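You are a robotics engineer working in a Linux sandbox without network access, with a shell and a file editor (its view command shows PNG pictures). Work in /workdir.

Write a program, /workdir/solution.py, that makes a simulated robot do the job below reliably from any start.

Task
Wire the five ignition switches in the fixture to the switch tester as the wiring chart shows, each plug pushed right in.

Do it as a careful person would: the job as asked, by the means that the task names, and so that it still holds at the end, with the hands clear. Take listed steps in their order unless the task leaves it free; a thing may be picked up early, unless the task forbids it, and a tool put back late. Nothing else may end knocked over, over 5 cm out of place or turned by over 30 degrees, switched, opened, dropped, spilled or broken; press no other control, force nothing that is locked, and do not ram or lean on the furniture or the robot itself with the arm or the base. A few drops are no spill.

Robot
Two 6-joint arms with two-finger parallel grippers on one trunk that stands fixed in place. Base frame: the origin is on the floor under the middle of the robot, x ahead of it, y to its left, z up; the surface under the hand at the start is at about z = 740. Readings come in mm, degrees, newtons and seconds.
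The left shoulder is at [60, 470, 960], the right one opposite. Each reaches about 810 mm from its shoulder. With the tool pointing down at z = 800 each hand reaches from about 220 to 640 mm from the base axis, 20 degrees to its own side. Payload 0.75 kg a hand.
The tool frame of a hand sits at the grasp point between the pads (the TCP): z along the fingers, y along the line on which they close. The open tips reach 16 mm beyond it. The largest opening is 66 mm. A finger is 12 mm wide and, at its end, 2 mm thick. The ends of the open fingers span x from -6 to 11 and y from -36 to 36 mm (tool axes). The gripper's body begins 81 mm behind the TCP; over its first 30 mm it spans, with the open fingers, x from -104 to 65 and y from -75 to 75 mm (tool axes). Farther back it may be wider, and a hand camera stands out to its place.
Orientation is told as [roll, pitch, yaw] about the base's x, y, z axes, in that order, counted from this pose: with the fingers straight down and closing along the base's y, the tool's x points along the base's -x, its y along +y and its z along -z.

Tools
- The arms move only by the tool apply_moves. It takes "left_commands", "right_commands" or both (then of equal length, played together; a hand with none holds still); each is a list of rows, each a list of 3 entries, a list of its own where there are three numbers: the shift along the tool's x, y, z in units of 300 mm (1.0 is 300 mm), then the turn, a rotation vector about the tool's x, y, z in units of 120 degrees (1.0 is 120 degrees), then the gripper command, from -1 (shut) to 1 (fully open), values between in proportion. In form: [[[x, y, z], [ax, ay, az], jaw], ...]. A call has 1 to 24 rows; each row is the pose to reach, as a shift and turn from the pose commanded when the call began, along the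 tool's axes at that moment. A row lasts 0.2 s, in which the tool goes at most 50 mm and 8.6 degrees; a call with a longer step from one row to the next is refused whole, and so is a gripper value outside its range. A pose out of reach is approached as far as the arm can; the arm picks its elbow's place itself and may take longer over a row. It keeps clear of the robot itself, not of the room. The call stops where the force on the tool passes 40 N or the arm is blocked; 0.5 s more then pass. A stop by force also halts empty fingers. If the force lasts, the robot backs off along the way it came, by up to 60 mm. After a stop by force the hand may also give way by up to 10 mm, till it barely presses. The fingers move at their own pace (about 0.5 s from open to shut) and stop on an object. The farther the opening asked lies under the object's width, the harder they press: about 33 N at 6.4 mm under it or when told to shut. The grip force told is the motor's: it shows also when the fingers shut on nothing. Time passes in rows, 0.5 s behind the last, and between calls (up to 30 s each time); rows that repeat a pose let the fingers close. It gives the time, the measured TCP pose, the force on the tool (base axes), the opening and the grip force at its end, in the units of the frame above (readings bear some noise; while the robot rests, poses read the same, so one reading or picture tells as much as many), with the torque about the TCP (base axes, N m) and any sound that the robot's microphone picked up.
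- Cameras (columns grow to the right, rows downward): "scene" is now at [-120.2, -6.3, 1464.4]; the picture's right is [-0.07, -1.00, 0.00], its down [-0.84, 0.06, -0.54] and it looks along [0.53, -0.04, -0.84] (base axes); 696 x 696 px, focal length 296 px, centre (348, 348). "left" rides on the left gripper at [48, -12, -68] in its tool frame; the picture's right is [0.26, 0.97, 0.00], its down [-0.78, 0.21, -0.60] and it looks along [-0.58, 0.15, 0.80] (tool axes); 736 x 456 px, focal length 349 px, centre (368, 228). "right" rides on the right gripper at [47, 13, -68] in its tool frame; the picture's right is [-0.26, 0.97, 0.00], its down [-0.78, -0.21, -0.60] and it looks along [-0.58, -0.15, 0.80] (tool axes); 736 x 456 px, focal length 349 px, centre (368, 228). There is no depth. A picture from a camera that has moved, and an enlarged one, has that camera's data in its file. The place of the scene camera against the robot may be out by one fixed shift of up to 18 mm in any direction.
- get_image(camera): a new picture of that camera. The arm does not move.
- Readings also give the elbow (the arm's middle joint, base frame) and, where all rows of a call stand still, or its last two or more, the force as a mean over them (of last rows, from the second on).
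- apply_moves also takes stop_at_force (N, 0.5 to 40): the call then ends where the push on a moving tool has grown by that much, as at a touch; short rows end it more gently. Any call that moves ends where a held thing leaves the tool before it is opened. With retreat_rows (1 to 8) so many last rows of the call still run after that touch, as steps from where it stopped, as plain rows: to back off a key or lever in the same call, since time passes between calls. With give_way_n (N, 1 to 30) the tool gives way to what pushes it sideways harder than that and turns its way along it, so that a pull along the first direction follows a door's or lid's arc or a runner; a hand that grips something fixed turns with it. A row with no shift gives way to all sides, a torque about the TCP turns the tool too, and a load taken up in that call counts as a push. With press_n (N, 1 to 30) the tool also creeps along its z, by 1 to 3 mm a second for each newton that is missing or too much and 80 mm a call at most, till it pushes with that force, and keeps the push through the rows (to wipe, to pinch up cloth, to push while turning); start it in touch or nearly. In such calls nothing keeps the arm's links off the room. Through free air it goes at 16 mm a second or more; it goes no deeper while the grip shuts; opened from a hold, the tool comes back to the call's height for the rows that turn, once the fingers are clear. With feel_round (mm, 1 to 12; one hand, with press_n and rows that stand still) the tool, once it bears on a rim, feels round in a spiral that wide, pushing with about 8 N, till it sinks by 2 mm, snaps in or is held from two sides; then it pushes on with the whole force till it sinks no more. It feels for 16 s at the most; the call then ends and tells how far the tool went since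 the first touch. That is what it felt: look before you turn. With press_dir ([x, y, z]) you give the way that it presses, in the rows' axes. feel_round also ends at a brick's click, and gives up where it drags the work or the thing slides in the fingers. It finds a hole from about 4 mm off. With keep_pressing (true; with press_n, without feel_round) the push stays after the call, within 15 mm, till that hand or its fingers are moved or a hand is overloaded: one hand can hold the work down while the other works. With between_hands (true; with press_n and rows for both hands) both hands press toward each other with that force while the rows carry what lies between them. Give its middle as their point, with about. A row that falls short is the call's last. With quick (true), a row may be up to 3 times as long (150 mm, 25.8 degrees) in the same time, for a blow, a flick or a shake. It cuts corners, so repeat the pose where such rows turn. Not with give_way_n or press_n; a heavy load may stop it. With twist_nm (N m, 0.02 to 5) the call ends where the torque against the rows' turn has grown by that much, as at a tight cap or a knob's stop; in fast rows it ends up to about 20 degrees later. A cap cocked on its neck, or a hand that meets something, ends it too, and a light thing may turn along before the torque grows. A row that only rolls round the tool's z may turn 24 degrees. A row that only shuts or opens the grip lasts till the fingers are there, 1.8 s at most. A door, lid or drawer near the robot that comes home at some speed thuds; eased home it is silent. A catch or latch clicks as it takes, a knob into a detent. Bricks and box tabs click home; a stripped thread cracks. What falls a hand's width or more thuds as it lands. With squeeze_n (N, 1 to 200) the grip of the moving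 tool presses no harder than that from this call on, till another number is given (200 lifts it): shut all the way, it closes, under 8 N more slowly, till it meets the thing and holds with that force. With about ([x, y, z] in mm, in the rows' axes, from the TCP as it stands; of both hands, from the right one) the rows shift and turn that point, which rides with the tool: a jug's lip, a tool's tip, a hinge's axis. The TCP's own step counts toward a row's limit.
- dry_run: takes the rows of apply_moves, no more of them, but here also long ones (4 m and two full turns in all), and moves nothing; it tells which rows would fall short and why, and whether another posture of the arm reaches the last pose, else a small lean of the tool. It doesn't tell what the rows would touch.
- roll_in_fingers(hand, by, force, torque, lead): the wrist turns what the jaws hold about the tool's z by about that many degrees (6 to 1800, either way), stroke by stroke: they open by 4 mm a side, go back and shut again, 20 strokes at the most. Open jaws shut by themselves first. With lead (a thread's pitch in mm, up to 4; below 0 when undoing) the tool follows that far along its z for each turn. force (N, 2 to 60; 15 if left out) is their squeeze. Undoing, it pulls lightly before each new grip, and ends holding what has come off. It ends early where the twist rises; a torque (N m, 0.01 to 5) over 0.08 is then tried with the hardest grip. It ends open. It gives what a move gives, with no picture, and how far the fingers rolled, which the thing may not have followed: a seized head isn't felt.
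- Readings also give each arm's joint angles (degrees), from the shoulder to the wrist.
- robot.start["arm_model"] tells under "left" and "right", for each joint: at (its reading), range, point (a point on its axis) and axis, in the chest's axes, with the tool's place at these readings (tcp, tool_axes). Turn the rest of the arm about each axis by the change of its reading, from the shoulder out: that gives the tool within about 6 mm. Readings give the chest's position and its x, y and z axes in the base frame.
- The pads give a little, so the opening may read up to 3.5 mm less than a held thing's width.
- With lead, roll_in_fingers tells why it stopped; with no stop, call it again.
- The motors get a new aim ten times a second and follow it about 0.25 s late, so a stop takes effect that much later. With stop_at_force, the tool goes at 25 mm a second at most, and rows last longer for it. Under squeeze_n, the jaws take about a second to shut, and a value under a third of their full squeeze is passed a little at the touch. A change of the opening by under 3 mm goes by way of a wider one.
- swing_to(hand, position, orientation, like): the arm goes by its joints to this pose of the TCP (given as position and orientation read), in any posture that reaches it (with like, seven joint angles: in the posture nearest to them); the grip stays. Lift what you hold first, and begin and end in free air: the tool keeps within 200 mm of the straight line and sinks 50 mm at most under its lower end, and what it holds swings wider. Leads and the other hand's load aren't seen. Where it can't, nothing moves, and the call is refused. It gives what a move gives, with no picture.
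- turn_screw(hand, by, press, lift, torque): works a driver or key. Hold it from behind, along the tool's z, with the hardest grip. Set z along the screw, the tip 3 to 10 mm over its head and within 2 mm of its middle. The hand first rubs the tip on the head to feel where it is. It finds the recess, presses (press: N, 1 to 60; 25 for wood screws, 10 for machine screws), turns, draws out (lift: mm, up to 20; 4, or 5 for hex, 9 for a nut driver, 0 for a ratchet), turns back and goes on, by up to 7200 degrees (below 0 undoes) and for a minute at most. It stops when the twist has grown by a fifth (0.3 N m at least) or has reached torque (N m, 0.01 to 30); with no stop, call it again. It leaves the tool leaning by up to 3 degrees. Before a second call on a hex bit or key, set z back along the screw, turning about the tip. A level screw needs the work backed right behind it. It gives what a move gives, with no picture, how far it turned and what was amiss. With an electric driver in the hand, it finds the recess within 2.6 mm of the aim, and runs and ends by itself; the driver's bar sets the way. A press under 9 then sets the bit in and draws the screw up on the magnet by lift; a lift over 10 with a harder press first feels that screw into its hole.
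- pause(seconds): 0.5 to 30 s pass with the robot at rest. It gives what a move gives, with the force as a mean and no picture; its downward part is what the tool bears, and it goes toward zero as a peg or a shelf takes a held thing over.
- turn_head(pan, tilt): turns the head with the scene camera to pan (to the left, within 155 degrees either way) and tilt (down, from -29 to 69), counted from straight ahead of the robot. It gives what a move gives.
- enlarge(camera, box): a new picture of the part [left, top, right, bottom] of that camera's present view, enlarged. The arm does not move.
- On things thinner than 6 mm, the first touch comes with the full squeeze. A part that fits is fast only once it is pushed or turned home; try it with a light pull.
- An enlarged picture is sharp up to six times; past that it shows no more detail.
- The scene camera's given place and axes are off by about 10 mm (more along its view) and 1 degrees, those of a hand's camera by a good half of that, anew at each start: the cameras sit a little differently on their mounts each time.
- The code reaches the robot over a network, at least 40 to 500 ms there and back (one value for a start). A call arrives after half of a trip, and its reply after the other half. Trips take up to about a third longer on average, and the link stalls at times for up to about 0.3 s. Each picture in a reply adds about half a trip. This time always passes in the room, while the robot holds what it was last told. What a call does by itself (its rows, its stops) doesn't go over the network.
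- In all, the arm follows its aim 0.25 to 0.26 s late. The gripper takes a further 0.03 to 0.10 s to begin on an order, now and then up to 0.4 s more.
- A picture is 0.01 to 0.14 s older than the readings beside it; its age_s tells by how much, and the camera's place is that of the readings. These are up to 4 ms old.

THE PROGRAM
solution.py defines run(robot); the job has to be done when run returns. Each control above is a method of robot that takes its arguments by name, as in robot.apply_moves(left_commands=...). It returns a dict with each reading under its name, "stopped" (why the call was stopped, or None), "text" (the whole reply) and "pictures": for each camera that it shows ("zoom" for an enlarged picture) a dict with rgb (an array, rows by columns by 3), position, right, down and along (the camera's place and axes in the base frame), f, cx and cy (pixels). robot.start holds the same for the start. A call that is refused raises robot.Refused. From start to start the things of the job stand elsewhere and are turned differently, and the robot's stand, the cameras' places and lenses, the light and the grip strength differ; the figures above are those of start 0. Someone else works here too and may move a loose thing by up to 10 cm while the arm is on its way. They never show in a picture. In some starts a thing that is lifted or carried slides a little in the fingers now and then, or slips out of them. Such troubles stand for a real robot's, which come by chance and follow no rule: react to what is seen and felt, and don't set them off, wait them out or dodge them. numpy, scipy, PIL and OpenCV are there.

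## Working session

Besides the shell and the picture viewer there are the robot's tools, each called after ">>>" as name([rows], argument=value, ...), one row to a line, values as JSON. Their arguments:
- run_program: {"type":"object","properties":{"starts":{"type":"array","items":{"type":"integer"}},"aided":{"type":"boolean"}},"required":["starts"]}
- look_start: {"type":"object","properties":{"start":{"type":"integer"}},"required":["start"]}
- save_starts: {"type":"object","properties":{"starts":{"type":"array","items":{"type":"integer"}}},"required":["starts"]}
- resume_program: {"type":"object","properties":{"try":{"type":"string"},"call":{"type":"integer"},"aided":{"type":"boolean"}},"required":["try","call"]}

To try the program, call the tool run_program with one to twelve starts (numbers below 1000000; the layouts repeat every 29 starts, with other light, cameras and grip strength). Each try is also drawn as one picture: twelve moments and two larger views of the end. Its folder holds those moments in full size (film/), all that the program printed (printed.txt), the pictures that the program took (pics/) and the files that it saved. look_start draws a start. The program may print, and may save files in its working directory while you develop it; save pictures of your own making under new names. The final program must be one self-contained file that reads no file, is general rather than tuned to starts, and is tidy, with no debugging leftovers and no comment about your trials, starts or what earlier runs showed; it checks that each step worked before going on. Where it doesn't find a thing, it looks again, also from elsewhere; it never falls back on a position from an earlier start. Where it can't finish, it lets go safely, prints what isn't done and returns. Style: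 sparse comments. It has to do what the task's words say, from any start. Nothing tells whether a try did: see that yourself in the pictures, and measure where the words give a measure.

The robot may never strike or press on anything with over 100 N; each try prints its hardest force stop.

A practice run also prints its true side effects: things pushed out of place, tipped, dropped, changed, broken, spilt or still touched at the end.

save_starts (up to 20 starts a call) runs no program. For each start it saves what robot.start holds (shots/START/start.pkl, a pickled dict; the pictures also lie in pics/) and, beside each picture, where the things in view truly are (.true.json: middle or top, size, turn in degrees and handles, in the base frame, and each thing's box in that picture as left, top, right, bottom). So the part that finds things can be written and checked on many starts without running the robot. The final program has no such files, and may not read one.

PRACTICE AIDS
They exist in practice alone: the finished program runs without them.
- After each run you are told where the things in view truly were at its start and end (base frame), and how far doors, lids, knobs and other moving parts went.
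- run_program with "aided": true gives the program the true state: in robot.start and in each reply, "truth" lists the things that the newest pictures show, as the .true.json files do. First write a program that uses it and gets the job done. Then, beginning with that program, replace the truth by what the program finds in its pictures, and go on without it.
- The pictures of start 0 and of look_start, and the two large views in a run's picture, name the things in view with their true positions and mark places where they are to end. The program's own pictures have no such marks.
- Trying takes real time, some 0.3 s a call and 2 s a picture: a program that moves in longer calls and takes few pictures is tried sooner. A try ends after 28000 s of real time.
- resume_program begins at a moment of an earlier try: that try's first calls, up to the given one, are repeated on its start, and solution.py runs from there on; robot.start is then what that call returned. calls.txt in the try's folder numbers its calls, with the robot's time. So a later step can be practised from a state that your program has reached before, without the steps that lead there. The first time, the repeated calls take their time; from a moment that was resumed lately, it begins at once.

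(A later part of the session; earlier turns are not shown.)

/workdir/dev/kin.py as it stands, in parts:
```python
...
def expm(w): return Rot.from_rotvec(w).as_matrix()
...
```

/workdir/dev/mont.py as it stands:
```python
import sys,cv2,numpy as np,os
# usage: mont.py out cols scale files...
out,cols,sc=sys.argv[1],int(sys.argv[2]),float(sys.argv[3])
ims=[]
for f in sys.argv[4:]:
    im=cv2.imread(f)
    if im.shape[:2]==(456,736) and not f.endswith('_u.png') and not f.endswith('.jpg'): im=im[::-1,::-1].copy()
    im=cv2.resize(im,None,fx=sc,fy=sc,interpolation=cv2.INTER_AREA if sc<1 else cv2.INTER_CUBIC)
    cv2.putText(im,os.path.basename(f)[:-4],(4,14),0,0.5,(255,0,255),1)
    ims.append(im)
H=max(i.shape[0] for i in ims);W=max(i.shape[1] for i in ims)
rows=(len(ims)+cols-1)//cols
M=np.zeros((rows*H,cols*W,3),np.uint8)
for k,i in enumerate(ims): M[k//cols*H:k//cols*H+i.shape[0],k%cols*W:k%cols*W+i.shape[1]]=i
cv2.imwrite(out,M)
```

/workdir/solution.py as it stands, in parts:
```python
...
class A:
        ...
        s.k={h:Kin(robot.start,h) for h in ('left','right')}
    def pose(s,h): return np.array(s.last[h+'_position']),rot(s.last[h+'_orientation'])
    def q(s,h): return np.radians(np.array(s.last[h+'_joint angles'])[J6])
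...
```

View /workdir/view/a.png

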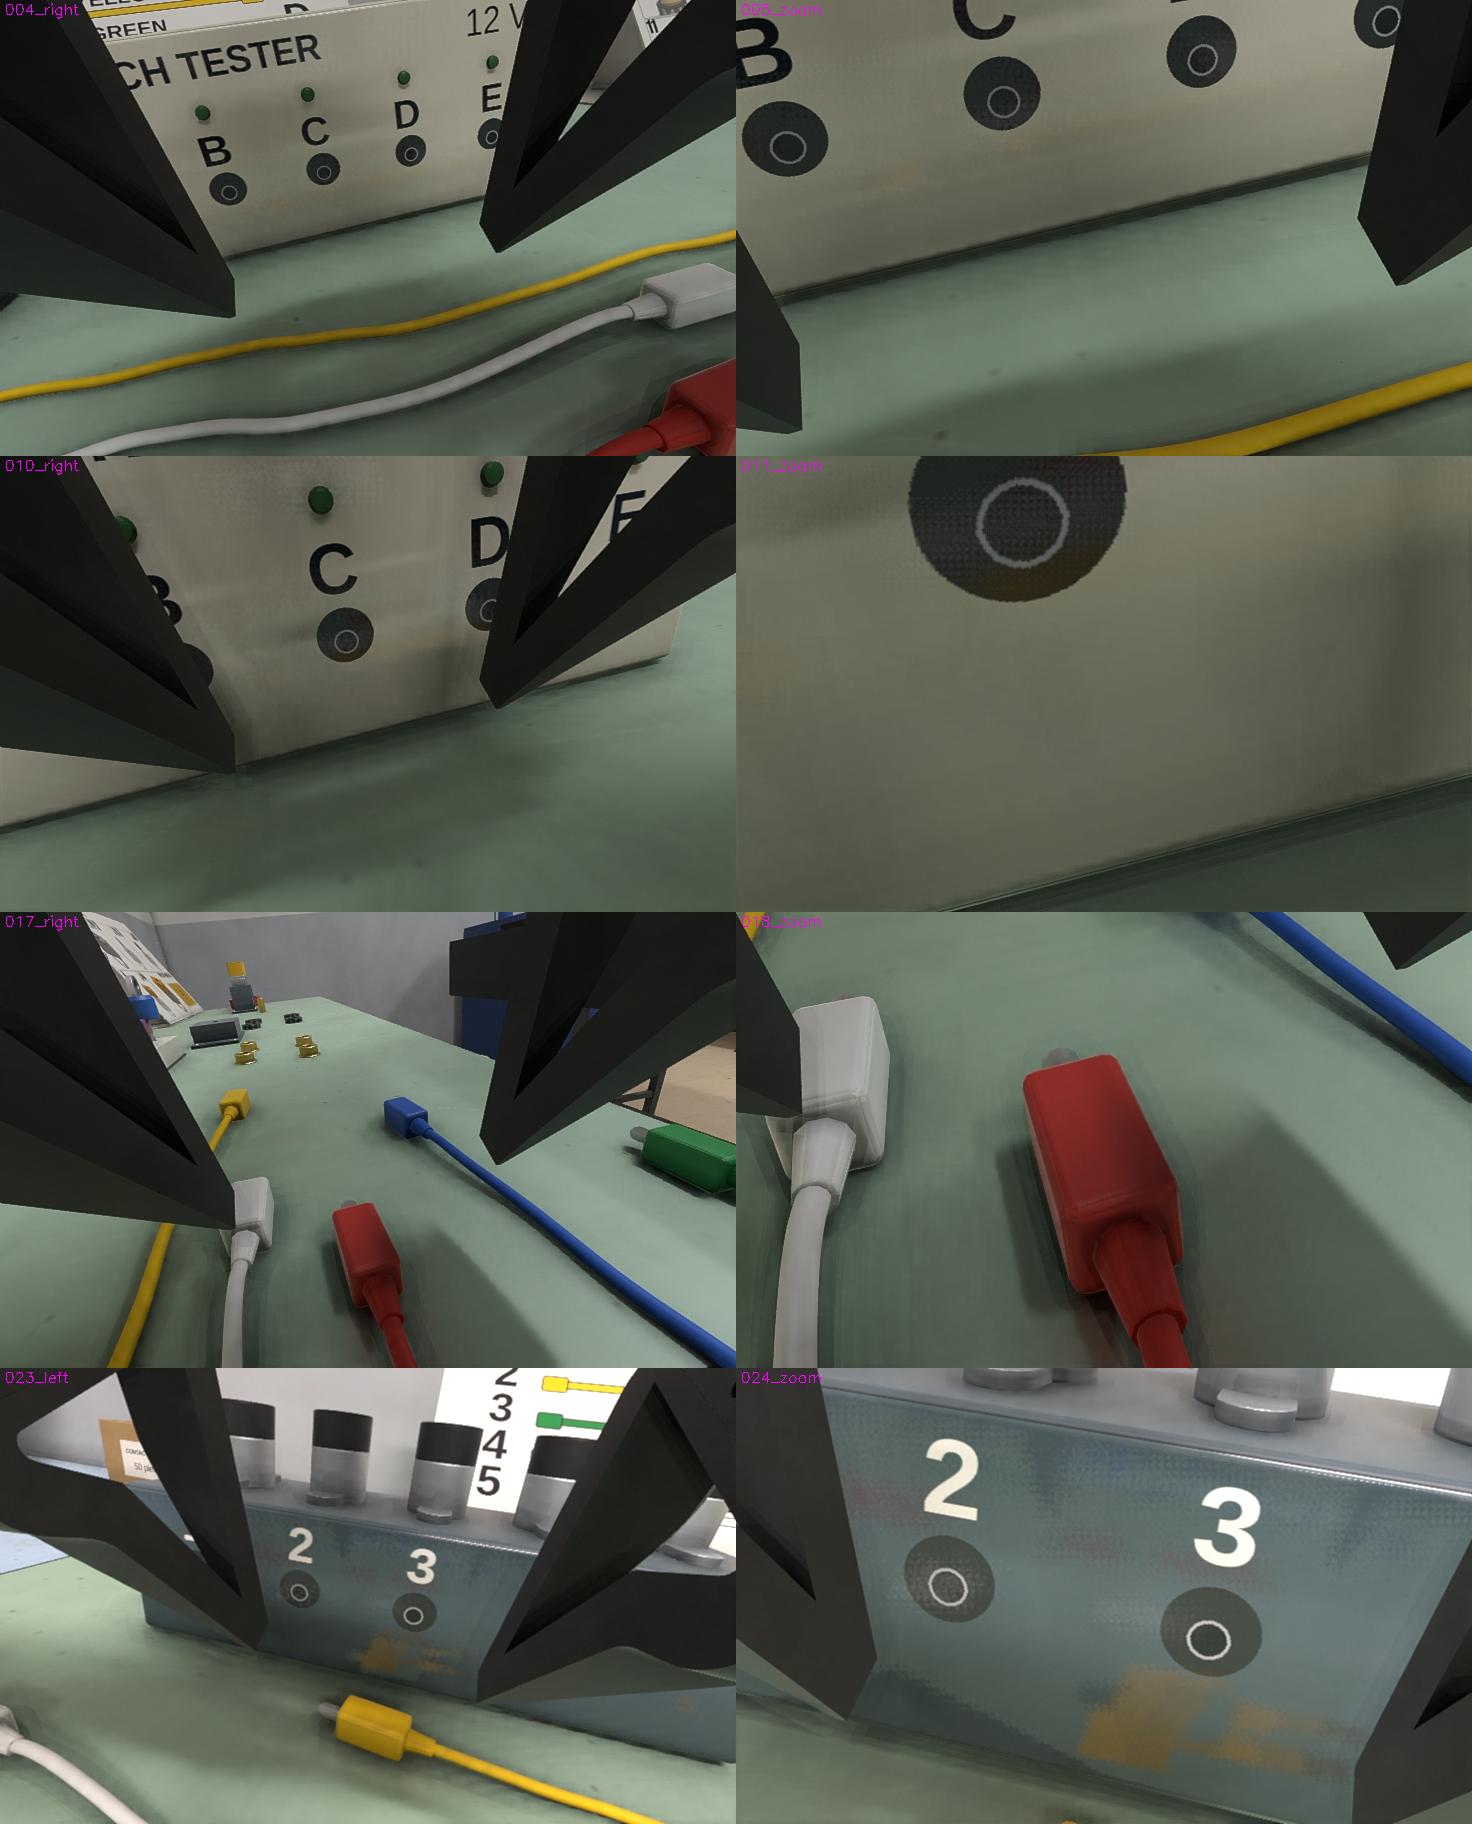

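```bash
cd /workdir/runs/004_start0/pics;  python3 /workdir/dev/mont.py /workdir/view/a.png 3 0.8 004_scene.png 00[5-9]_zoom.png;  python3 /workdir/dev/mont.py /workdir/view/b.png 2 1 011_right.png 014_right.png 016_right.png 018_right.png
```

```text
(no output)
```

View /workdir/view/a.png

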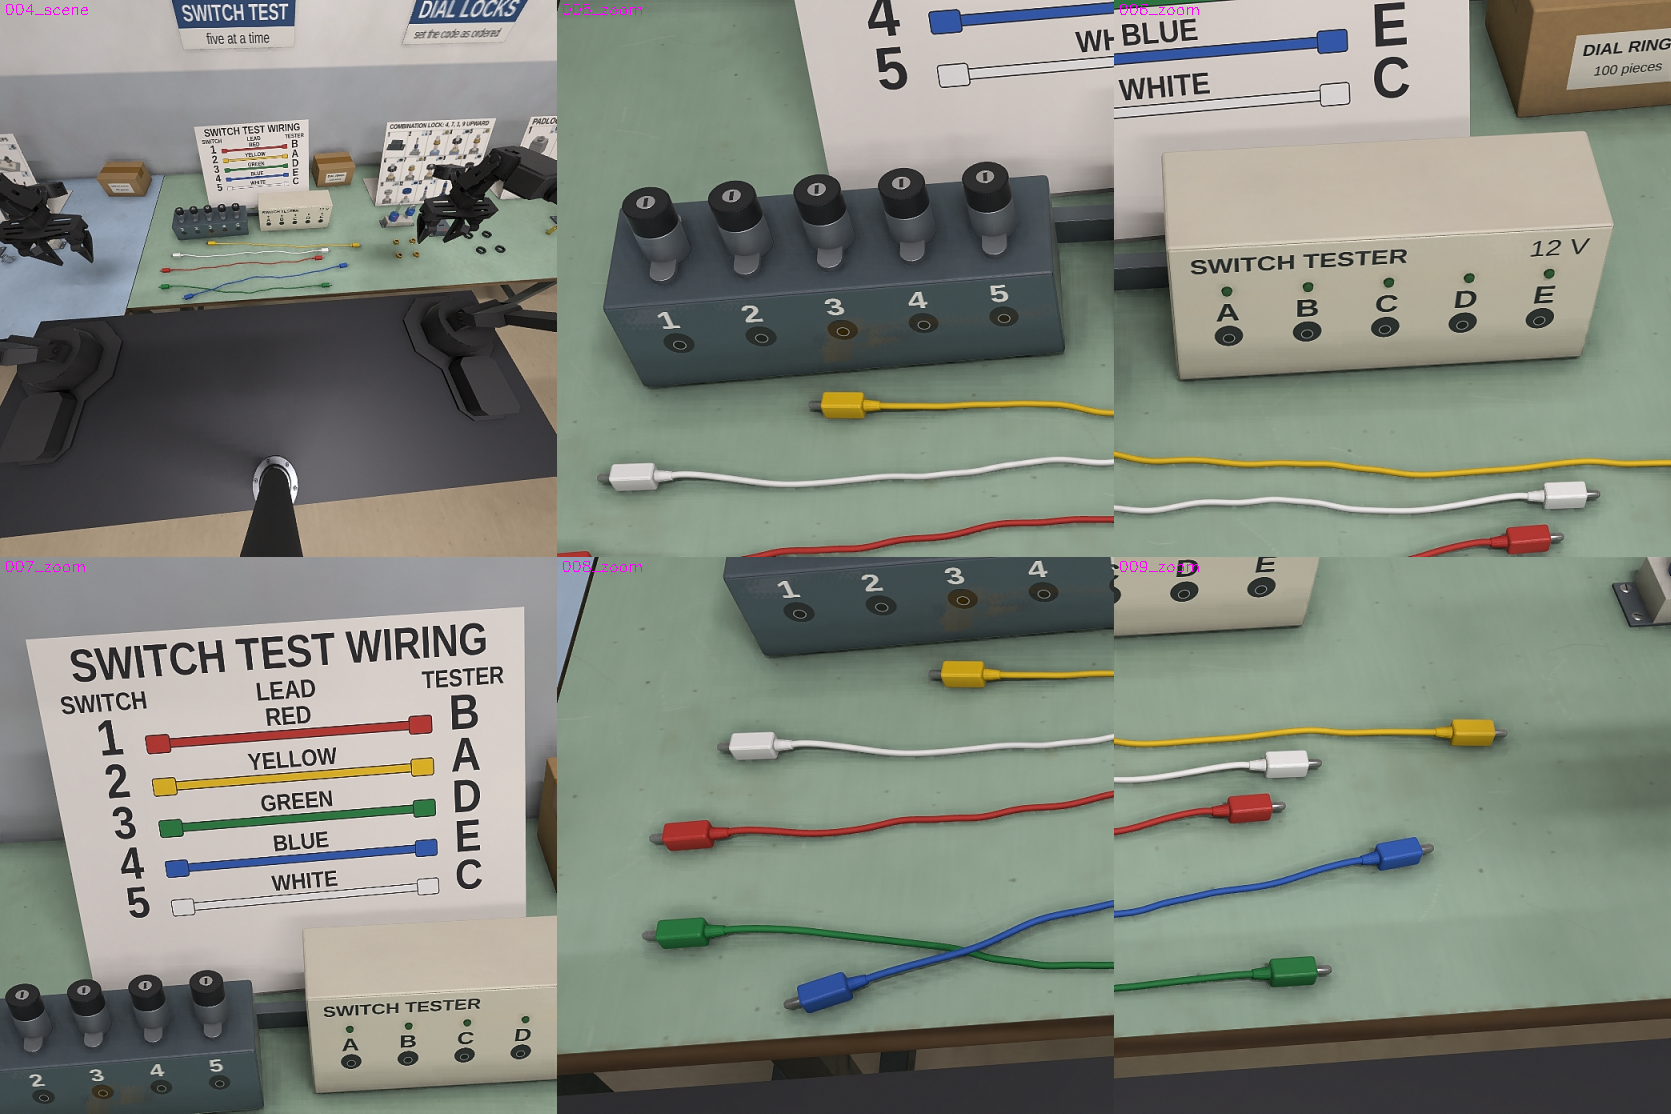

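View /workdir/view/b.png

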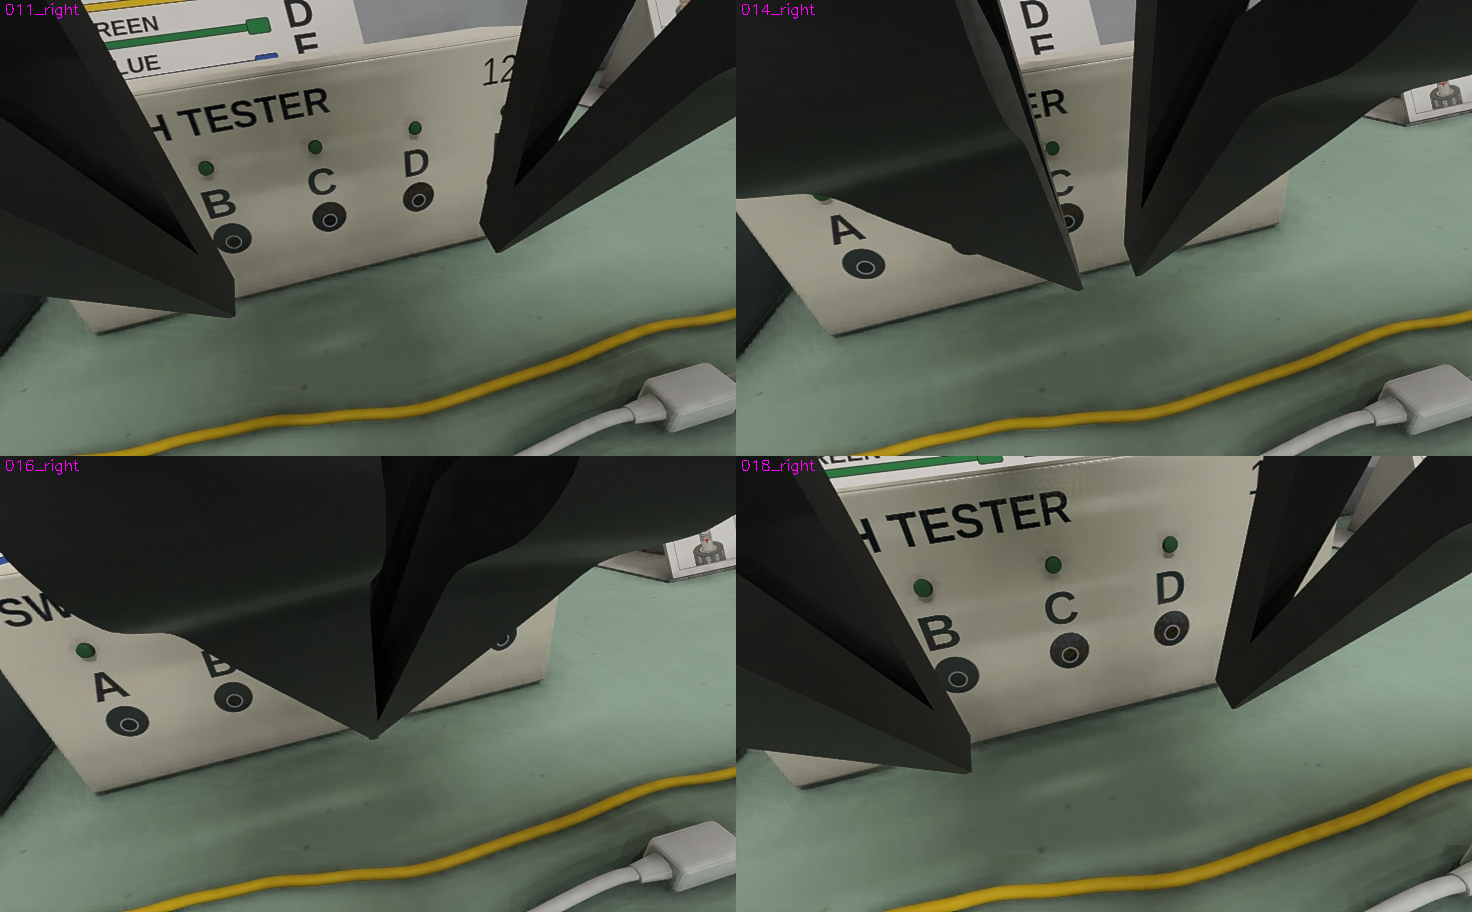

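```bash
cd /workdir; cat > dev/cam.py <<'E'
import json,cv2,numpy as np
from kin import *
class Cam:
    def __init__(s,path):
        d=json.load(open(path[:-4]+'.json')); s.im=cv2.imread(path); s.d=d
        s.p=np.array(d['position']); s.R=Rot.from_matrix(np.array([d['right'],d['down'],d['along']]).T).as_matrix()
        s.f=d['f']; s.c=np.array([d['cx'],d['cy']])
    def proj(s,P):
        v=(np.asarray(P,float)-s.p)@s.R; return s.c+s.f*v[...,:2]/v[...,2:]
    def ray(s,uv): 
        uv=np.asarray(uv,float); return np.concatenate([(uv-s.c)/s.f,np.ones(uv.shape[:-1]+(1,))],-1)@s.R.T
    def rect(s,o,u,v,w,h,k):
        g=np.stack(np.meshgrid(np.arange(int(w*k))/k,np.arange(int(h*k))/k),-1)
        P=np.array(o)+g[...,:1]*np.array(u)+g[...,1:]*np.array(v); m=(s.proj(P)-0.5).astype(np.float32)
        return cv2.remap(s.im,m[...,0],m[...,1],cv2.INTER_CUBIC)
def grid(im,k,step=10,x0=0,y0=0):
    im=im.copy()
    for x in range(0,int(im.shape[1]/k)+1,step):
        cv2.line(im,(int(x*k),0),(int(x*k),6),(255,0,255),1); cv2.putText(im,str(x+x0),(int(x*k)+1,16),0,0.35,(255,0,255),1)
        for y in range(0,int(im.shape[0]/k)+1,step): cv2.circle(im,(int(x*k),int(y*k)),1,(255,0,255),-1)
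    for y in range(0,int(im.shape[0]/k)+1,step): cv2.putText(im,str(y+y0),(1,int(y*k)+4),0,0.35,(255,0,255),1)
    return im
E
cd dev; python3 - <<'E'
from cam import *
from scipy.optimize import least_squares
D='/workdir/runs/004_start0/pics/'
C={i:Cam(D+f'00{i}_zoom.png') for i in range(5,10)}
off={5:(557,0),6:(1114,0),8:(557,557),9:(1114,557)}
obs=[(6,(1163,152),(633,5,855)),(6,(1585,131),(633,-265,855)),(6,(1168,252),(543,5,855)),(6,(1612,224),(543,-265,855)),(6,(1179,379),(543,5,740)),(6,(1583,357),(543,-265,740)),
(8,(963,674),(493,190,746.5)),(8,(753,746),(446,313,746.5)),(8,(688,835),(382,342,746.5)),(8,(681,933),(315,334,746.5)),(8,(824,992),(271,250,747)),
(9,(1473,732),(442,-351,746.5)),(9,(1286,764),(426,-230,746.5)),(9,(1249,808),(394,-202,746.5)),(9,(1400,853),(354,-284,746.5)),(9,(1293,971),(278,-206,746.5))]
p0,Rc=C[6].p.copy(),C[6].R.copy()
def setc(x):
    for c in C.values(): c.p=p0+x[:3]; c.R=expm(x[3:6])@Rc
def res(x):
    setc(x); return np.concatenate([C[i].proj(P)-(np.array(u)-off[i])/0.8 for i,u,P in obs])
r=least_squares(res,np.zeros(6)); print(r.x[:3],np.degrees(r.x[3:]),np.round(r.fun,1)); setc(r.x)
a=grid(C[6].rect((543,15,865),(0,-1,0),(0,0,-1),290,135,5),5,10,-145,-125)
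y=np.radians(2);u=np.array([np.sin(y),-np.cos(y),0]);n=np.array([np.cos(y),np.sin(y),0])
b=grid(C[5].rect(np.array([569,186,865])-45*n-145*u,u,(0,0,-1),290,135,5),5,10,-145,-125)
c=grid(C[9].rect((462,-321,746.5),(0,-1,0),(-1,0,0),72.5,40,10),10,5,-30,-20)
d=grid(C[8].rect((513,220,746.5),(0,-1,0),(-1,0,0),72.5,40,10),10,5,-30,-20)
cv2.imwrite('/workdir/view/a.png',np.vstack([a,b,np.hstack([c,d])]))
E
```

```text
[  3.09602694  -2.85434726 -30.90322317] [-0.24848867  0.00332486 -0.60823443] [-3.1 -2.7  2.1 -3.3 -2.6 -4.2  5.   0.6 -1.6  7.5 -1.7  5.5  0.7  0.4
  1.6 -0.6 -0.3  0.4  1.1  0.1  1.  -0.8 -2.6 -0.  -0.  -0.4  1.6 -0.5
 -2.  -0.8  0.2 -0.1]
```

View /workdir/view/a.png

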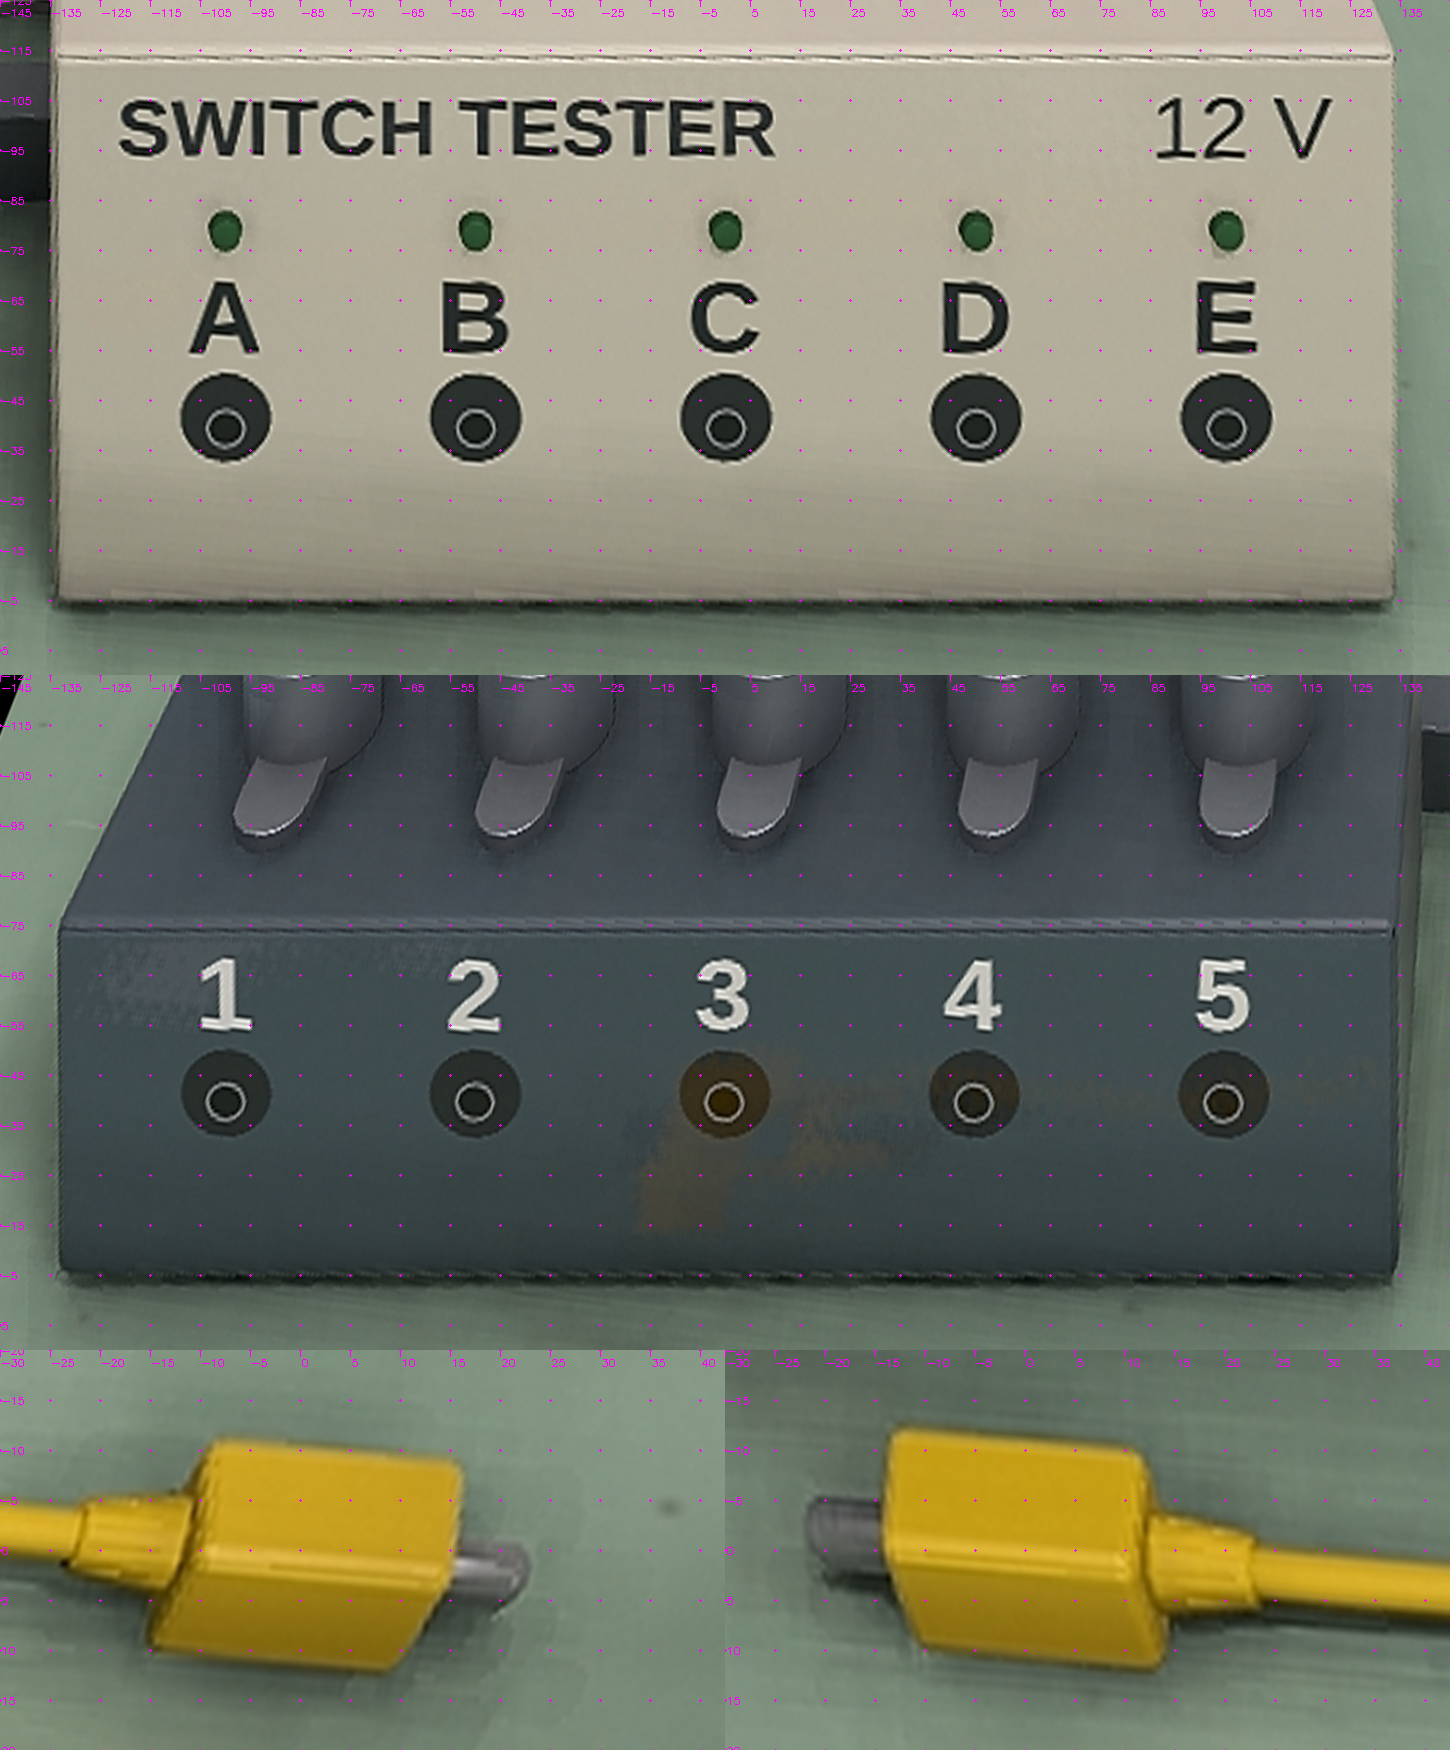

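```bash
cd /workdir/dev; cat > p1.py <<'E'
from cam import *
from scipy.optimize import least_squares
from scipy.ndimage import map_coordinates, gaussian_filter1d, maximum_filter
def ring_template(k=4):
    g=np.arange(-6*k,6*k+1)/k; r=np.hypot(*np.meshgrid(g,g))
    return np.exp(-((r-3.7)/0.5)**2).astype(np.float32)
def find_rings(c,o,U,V,N):
    gray=cv2.cvtColor(c.im,cv2.COLOR_BGR2GRAY).astype(np.float32); im=c.im; c.im=gray; T=ring_template(); out=[]
    for d in (-24,-16,-8,0,8,16,24):
        oo=o+d*N-150*U+50*V
        r=c.rect(oo,U,-V,300,100,4); m=cv2.matchTemplate(r,T,cv2.TM_CCOEFF_NORMED)
        for y,x in zip(*np.nonzero((m==maximum_filter(m,21))&(m>0.55))):
            out.append((m[y,x],d,c.proj(oo+(x+24)/4*U-(y+24)/4*V)))
    c.im=im; out.sort(key=lambda a:-a[0]); keep=[]
    for a in out:
        if all(np.linalg.norm(a[2]-b[2])>15 for b in keep): keep.append(a)
    return keep
def samp(g,uv): return map_coordinates(g,[uv[...,1]-.5,uv[...,0]-.5],order=1,mode='nearest')
def fit(c,o,U,V,N,geo=(3.7,9.0,1.6,0.4),verbose=False):
    rings=find_rings(c,o,U,V,N)
    S=o+np.arange(-2,3)[:,None]*50*U
    ids=[np.argmin(np.linalg.norm(c.proj(S)-r[2],axis=1)) for r in rings]
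    p0,Rc=c.p.copy(),c.R.copy()
    def setc(x): c.p=p0+x[:3]; c.R=expm(np.radians(x[3:6]))@Rc
    def res(x):
        setc(x); return np.r_[np.concatenate([(c.proj(S[i])-r[2])/0.5 for i,r in zip(ids,rings)]),x[:3]/10,x[3:]/4]
    x=least_squares(res,np.zeros(6),loss='soft_l1').x
    g=cv2.GaussianBlur(cv2.cvtColor(c.im,cv2.COLOR_BGR2GRAY).astype(np.float32),(0,0),0.6)
    a=np.linspace(0,2*np.pi,48,endpoint=False); D=np.cos(a)[:,None]*U+np.sin(a)[:,None]*V
    for it,w in enumerate((1.2,0.8,0.6)):
        setc(x); t=np.linspace(-w,w,41); obs=[]
        for i in ids:
            for kind,(ctr,rad) in enumerate(((S[i],geo[0]),(S[i]+geo[2]*V-geo[3]*N,geo[1]))):
                P=ctr+(rad+t)[None,:,None]*D[:,None]; pr=samp(g,c.proj(P))
                s=gaussian_filter1d(pr,0.12/(t[1]-t[0]),axis=1,order=kind,mode='nearest'); j=s.argmax(1)
                ok=(j>1)&(j<39); jj=np.clip(j,1,39); r=np.arange(48); a0,b0,c0=s[r,jj-1],s[r,jj],s[r,jj+1]
                tt=t[jj]+(t[1]-t[0])*0.5*(a0-c0)/np.minimum(a0-2*b0+c0,-1e-6)
                for uv in c.proj(ctr+(rad+tt)[:,None]*D)[ok]: obs.append((i,kind,*uv))
        obs=np.array(obs)
        def res2(x,geo=geo):
            setc(x); k=obs[:,1]; ctr=S[obs[:,0].astype(int)]+k[:,None]*(geo[2]*V-geo[3]*N); r=c.ray(obs[:,2:])
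            P=c.p+r*(((ctr-c.p)@N)/(r@N))[:,None]
            return np.r_[(np.linalg.norm(P-ctr,axis=1)-np.where(k,geo[1],geo[0]))/0.1,x[:3]/10,x[3:]/4]
        r=least_squares(res2,x,loss='cauchy'); x=r.x
    setc(x)
    return x,ids,[round(float(a[0]),2) for a in rings],res2,np.median(np.abs(r.fun[:-6]))*0.1,p0,Rc
if __name__=='__main__':
    import glob
    np.set_printoptions(precision=2,suppress=True,linewidth=200)
    U=np.array([0,-1.,0]);V=np.array([0,0,1.]);N=np.array([-1.,0,0]);F=[]
    for f in sorted(glob.glob('/workdir/runs/004_start0/pics/0[1-9]*_right.png'))+sorted(glob.glob('/workdir/runs/003_start0/pics/0[01][04]_right.png'))[1:]:
        c=Cam(f); x,ids,sc,res2,e,p0,Rc=fit(c,np.array([543,-130,780.]),U,V,N); F.append((x,res2))
        tcp=p0+Rc@np.array([0.3,-4.4,83.5])
        print(f[-13:],p0,x,'tcp shift',x[:3]+(c.R-Rc)@Rc.T@(tcp-p0),ids,sc,round(e,3))
    r=least_squares(lambda z:np.concatenate([r2(z[4+6*i:10+6*i],z[:4]) for i,(x,r2) in enumerate(F)]),np.r_[3.7,9,1.6,0.4,np.concatenate([x for x,_ in F])],loss='cauchy',max_nfev=15)
    print(r.x[:4]); print(r.x[4:].reshape(-1,6))
E
python3 p1.py
```

```text
011_right.png [ 377.  -120.2  873.6] [ 5.72 -0.16  0.44  1.2   3.26 -0.48] tcp shift [ 2.98  0.24 -3.69] [np.int64(1), np.int64(2), np.int64(3)] [0.84, 0.83, 0.83] 0.115
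014_right.png [ 377.7 -119.5  873.7] [ 6.43 -2.68 -0.29  1.57  3.17  0.13] tcp shift [ 3.89 -1.25 -4.39] [np.int64(0), np.int64(2)] [0.84, 0.6] 0.096
016_right.png [ 378.  -119.3  873.8] [ 5.34 -0.62 -0.59  1.31  2.95 -0.42] tcp shift [ 2.87 -0.07 -4.39] [np.int64(1), np.int64(0)] [0.84, 0.82] 0.099
018_right.png [ 394.7 -116.5  853. ] [ 6.15 -0.17  0.96  1.19  3.78 -0.54] tcp shift [ 2.95  0.15 -3.79] [np.int64(3), np.int64(1), np.int64(2)] [0.85, 0.84, 0.83] 0.095
022_right.png [ 393.  -116.3  851. ] [ 5.97 -0.62  0.83  1.25  3.73 -0.47] tcp shift [ 2.77 -0.14 -3.84] [np.int64(1), np.int64(3), np.int64(2)] [0.84, 0.83, 0.83] 0.097
025_right.png [ 387.6 -116.4  845.9] [ 5.73 -0.62  1.09  1.31  3.78 -0.44] tcp shift [ 2.38 -0.   -3.6 ] [np.int64(1), np.int64(3), np.int64(2)] [0.89, 0.83, 0.8] 0.096
028_right.png [ 381.6 -115.8  841.7] [ 5.15 -0.45  0.63  1.26  3.47 -0.52] tcp shift [ 1.95  0.07 -3.66] [np.int64(1), np.int64(4), np.int64(3), np.int64(2)] [0.88, 0.86, 0.82, 0.82] 0.104
032_right.png [ 385.5 -114.9  843.1] [ 5.37 -0.18  1.47  1.22  3.77 -0.59] tcp shift [ 1.97  0.2  -3.17] [np.int64(1), np.int64(3), np.int64(2)] [0.84, 0.82, 0.8] 0.097
035_right.png [ 389.6 -116.8  844. ] [ 5.8  -0.74  1.52  1.26  3.9  -0.46] tcp shift [ 2.39 -0.22 -3.32] [np.int64(1), np.int64(3), np.int64(2)] [0.84, 0.83, 0.79] 0.095
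039_right.png [ 395.9 -117.3  846.3] [ 5.89 -0.41  0.9   1.22  3.75 -0.51] tcp shift [ 2.69 -0.01 -3.8 ] [np.int64(1), np.int64(3), np.int64(2)] [0.85, 0.81, 0.81] 0.094
042_right.png [ 401.8 -117.9  848.3] [ 5.85 -0.22  0.12  1.18  3.53 -0.56] tcp shift [ 2.92  0.05 -4.35] [np.int64(1), np.int64(2), np.int64(3)] [0.85, 0.82, 0.82] 0.1
045_right.png [ 406.1 -118.8  851.1] [ 5.86 -0.55 -0.26  1.25  3.39 -0.46] tcp shift [ 3.16 -0.13 -4.62] [np.int64(1), np.int64(3), np.int64(2)] [0.83, 0.82, 0.81] 0.093
049_right.png [ 405.3 -118.8  851.4] [ 5.95 -0.39 -0.25  1.21  3.4  -0.48] tcp shift [ 3.19 -0.03 -4.61] [np.int64(1), np.int64(2), np.int64(3)] [0.85, 0.82, 0.82] 0.096
052_right.png [ 401.1 -118.6  850.1] [ 5.89 -0.21  0.32  1.25  3.56 -0.48] tcp shift [ 2.92  0.23 -4.19] [np.int64(1), np.int64(3), np.int64(2)] [0.87, 0.84, 0.82] 0.11
056_right.png [ 395.7 -118.7  847.3] [ 5.97 -0.58  1.38  1.26  3.93 -0.48] tcp shift [ 2.58 -0.08 -3.52] [np.int64(2), np.int64(3), np.int64(1)] [0.83, 0.82, 0.81] 0.113
059_right.png [ 389.9 -117.5  846.4] [ 5.78 -1.07  1.36  1.31  3.89 -0.36] tcp shift [ 2.36 -0.36 -3.47] [np.int64(3), np.int64(1), np.int64(2)] [0.83, 0.82, 0.79] 0.108
004_right.png [ 355.4 -116.3  835.5] [ 6.4  -0.31  6.17  1.06  5.   -0.63] tcp shift [ 2.71 -0.35 -0.34] [np.int64(4), np.int64(1), np.int64(2), np.int64(3)] [0.91, 0.85, 0.84, 0.82] 0.11
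010_right.png [ 434.6 -116.   819.8] [ 5.27 -0.95 -0.49  1.19  3.82 -0.42] tcp shift [ 2.47 -0.63 -5.54] [np.int64(2), np.int64(3)] [0.75, 0.57] 0.099
[3.6  8.97 1.92 0.26]
[[ 5.27 -0.39 -0.07  1.25  3.01 -0.43]
 [ 5.31 -1.85 -1.53  1.47  2.63 -0.07]
 [ 4.05  0.62 -0.97  1.11  2.61 -0.77]
 [ 5.32 -0.35 -0.22  1.23  3.23 -0.49]
 [ 5.12 -0.76 -0.47  1.26  3.13 -0.42]
 [ 4.91 -0.68 -0.32  1.3   3.17 -0.42]
 [ 4.87 -0.61  0.45  1.28  3.33 -0.47]
 [ 4.46 -0.44 -0.31  1.26  3.04 -0.5 ]
 [ 4.89 -0.82 -0.07  1.26  3.2  -0.43]
 [ 4.96 -0.44 -0.67  1.22  3.04 -0.49]
 [ 5.2  -0.38 -0.78  1.23  3.07 -0.52]
 [ 5.15 -0.52 -1.2   1.24  2.9  -0.46]
 [ 5.44 -0.37 -0.92  1.22  3.04 -0.49]
 [ 5.31 -0.29 -0.53  1.26  3.13 -0.45]
 [ 4.75 -1.03 -0.55  1.34  3.06 -0.32]
 [ 5.01 -1.1  -0.04  1.31  3.28 -0.35]
 [ 5.38 -0.53  3.74  1.1   4.17 -0.57]
 [ 3.96 -1.8  -1.94  1.38  2.8   0.  ]]
```

```bash
cd /workdir; ls . dev runs
cd dev; python3 - <<'E'
from cam import *
import pickle
ims=[]
for s in (0,1,2,3,7,11):
    st=pickle.load(open(f'/workdir/shots/{s}/start.pkl','rb')); row=[]
    for h in ('left','right'):
        c=Cam(f'/workdir/shots/{s}/pics/000_{h}.png'); p=np.array(st[h+'_position']);R=rot(st[h+'_orientation']); g=st[h+'_finger_gap']
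        if s<2: print(h,np.round(R.T@(c.p-p),1),np.round((R.T@c.R).T,4).tolist(),g)
        for sg in (-1,1):
            uv=c.proj(p+np.array([[x,sg*g/2,16] for x in (-6,6)])@R.T); m=uv.mean(0).astype(int)
            cr=cv2.resize(c.im[m[1]-50:m[1]+50,m[0]-50:m[0]+50],None,fx=2.4,fy=2.4,interpolation=cv2.INTER_CUBIC)
            cr=(255*(cr/255.)**0.6).astype(np.uint8)
            for u in uv: cv2.circle(cr,tuple(((u-m+50)*2.4).astype(int)),3,(0,0,255),-1)
            row.append(cr[::-1,::-1])
    ims.append(np.hstack(row))
cv2.imwrite('/workdir/view/a.png',np.vstack([np.hstack(ims[i:i+2]) for i in (0,2,4)]))
E
```

```text
.:
dev
pics
runs
shots
solution.py
start0
view

dev:
__pycache__
cam.py
kin.py
mont.py
p1.py

runs:
003_start0
004_start0
left [ 47.9 -13.  -67.4] [[0.2553, 0.9669, 0.001], [-0.775, 0.2053, -0.5977], [-0.5781, 0.1518, 0.8017]] 65.6
right [ 47.3  12.6 -68.2] [[-0.2564, 0.9666, 0.0001], [-0.7753, -0.2056, -0.5972], [-0.5772, -0.1532, 0.8021]] 66.4
left [ 47.1 -12.7 -67.2] [[0.2549, 0.967, 0.0014], [-0.7757, 0.2053, -0.5968], [-0.5774, 0.1511, 0.8024]] 66.3
right [ 47.4  12.7 -68.4] [[-0.2569, 0.9664, 0.0015], [-0.7752, -0.2052, -0.5975], [-0.5771, -0.1547, 0.8019]] 66.0
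```

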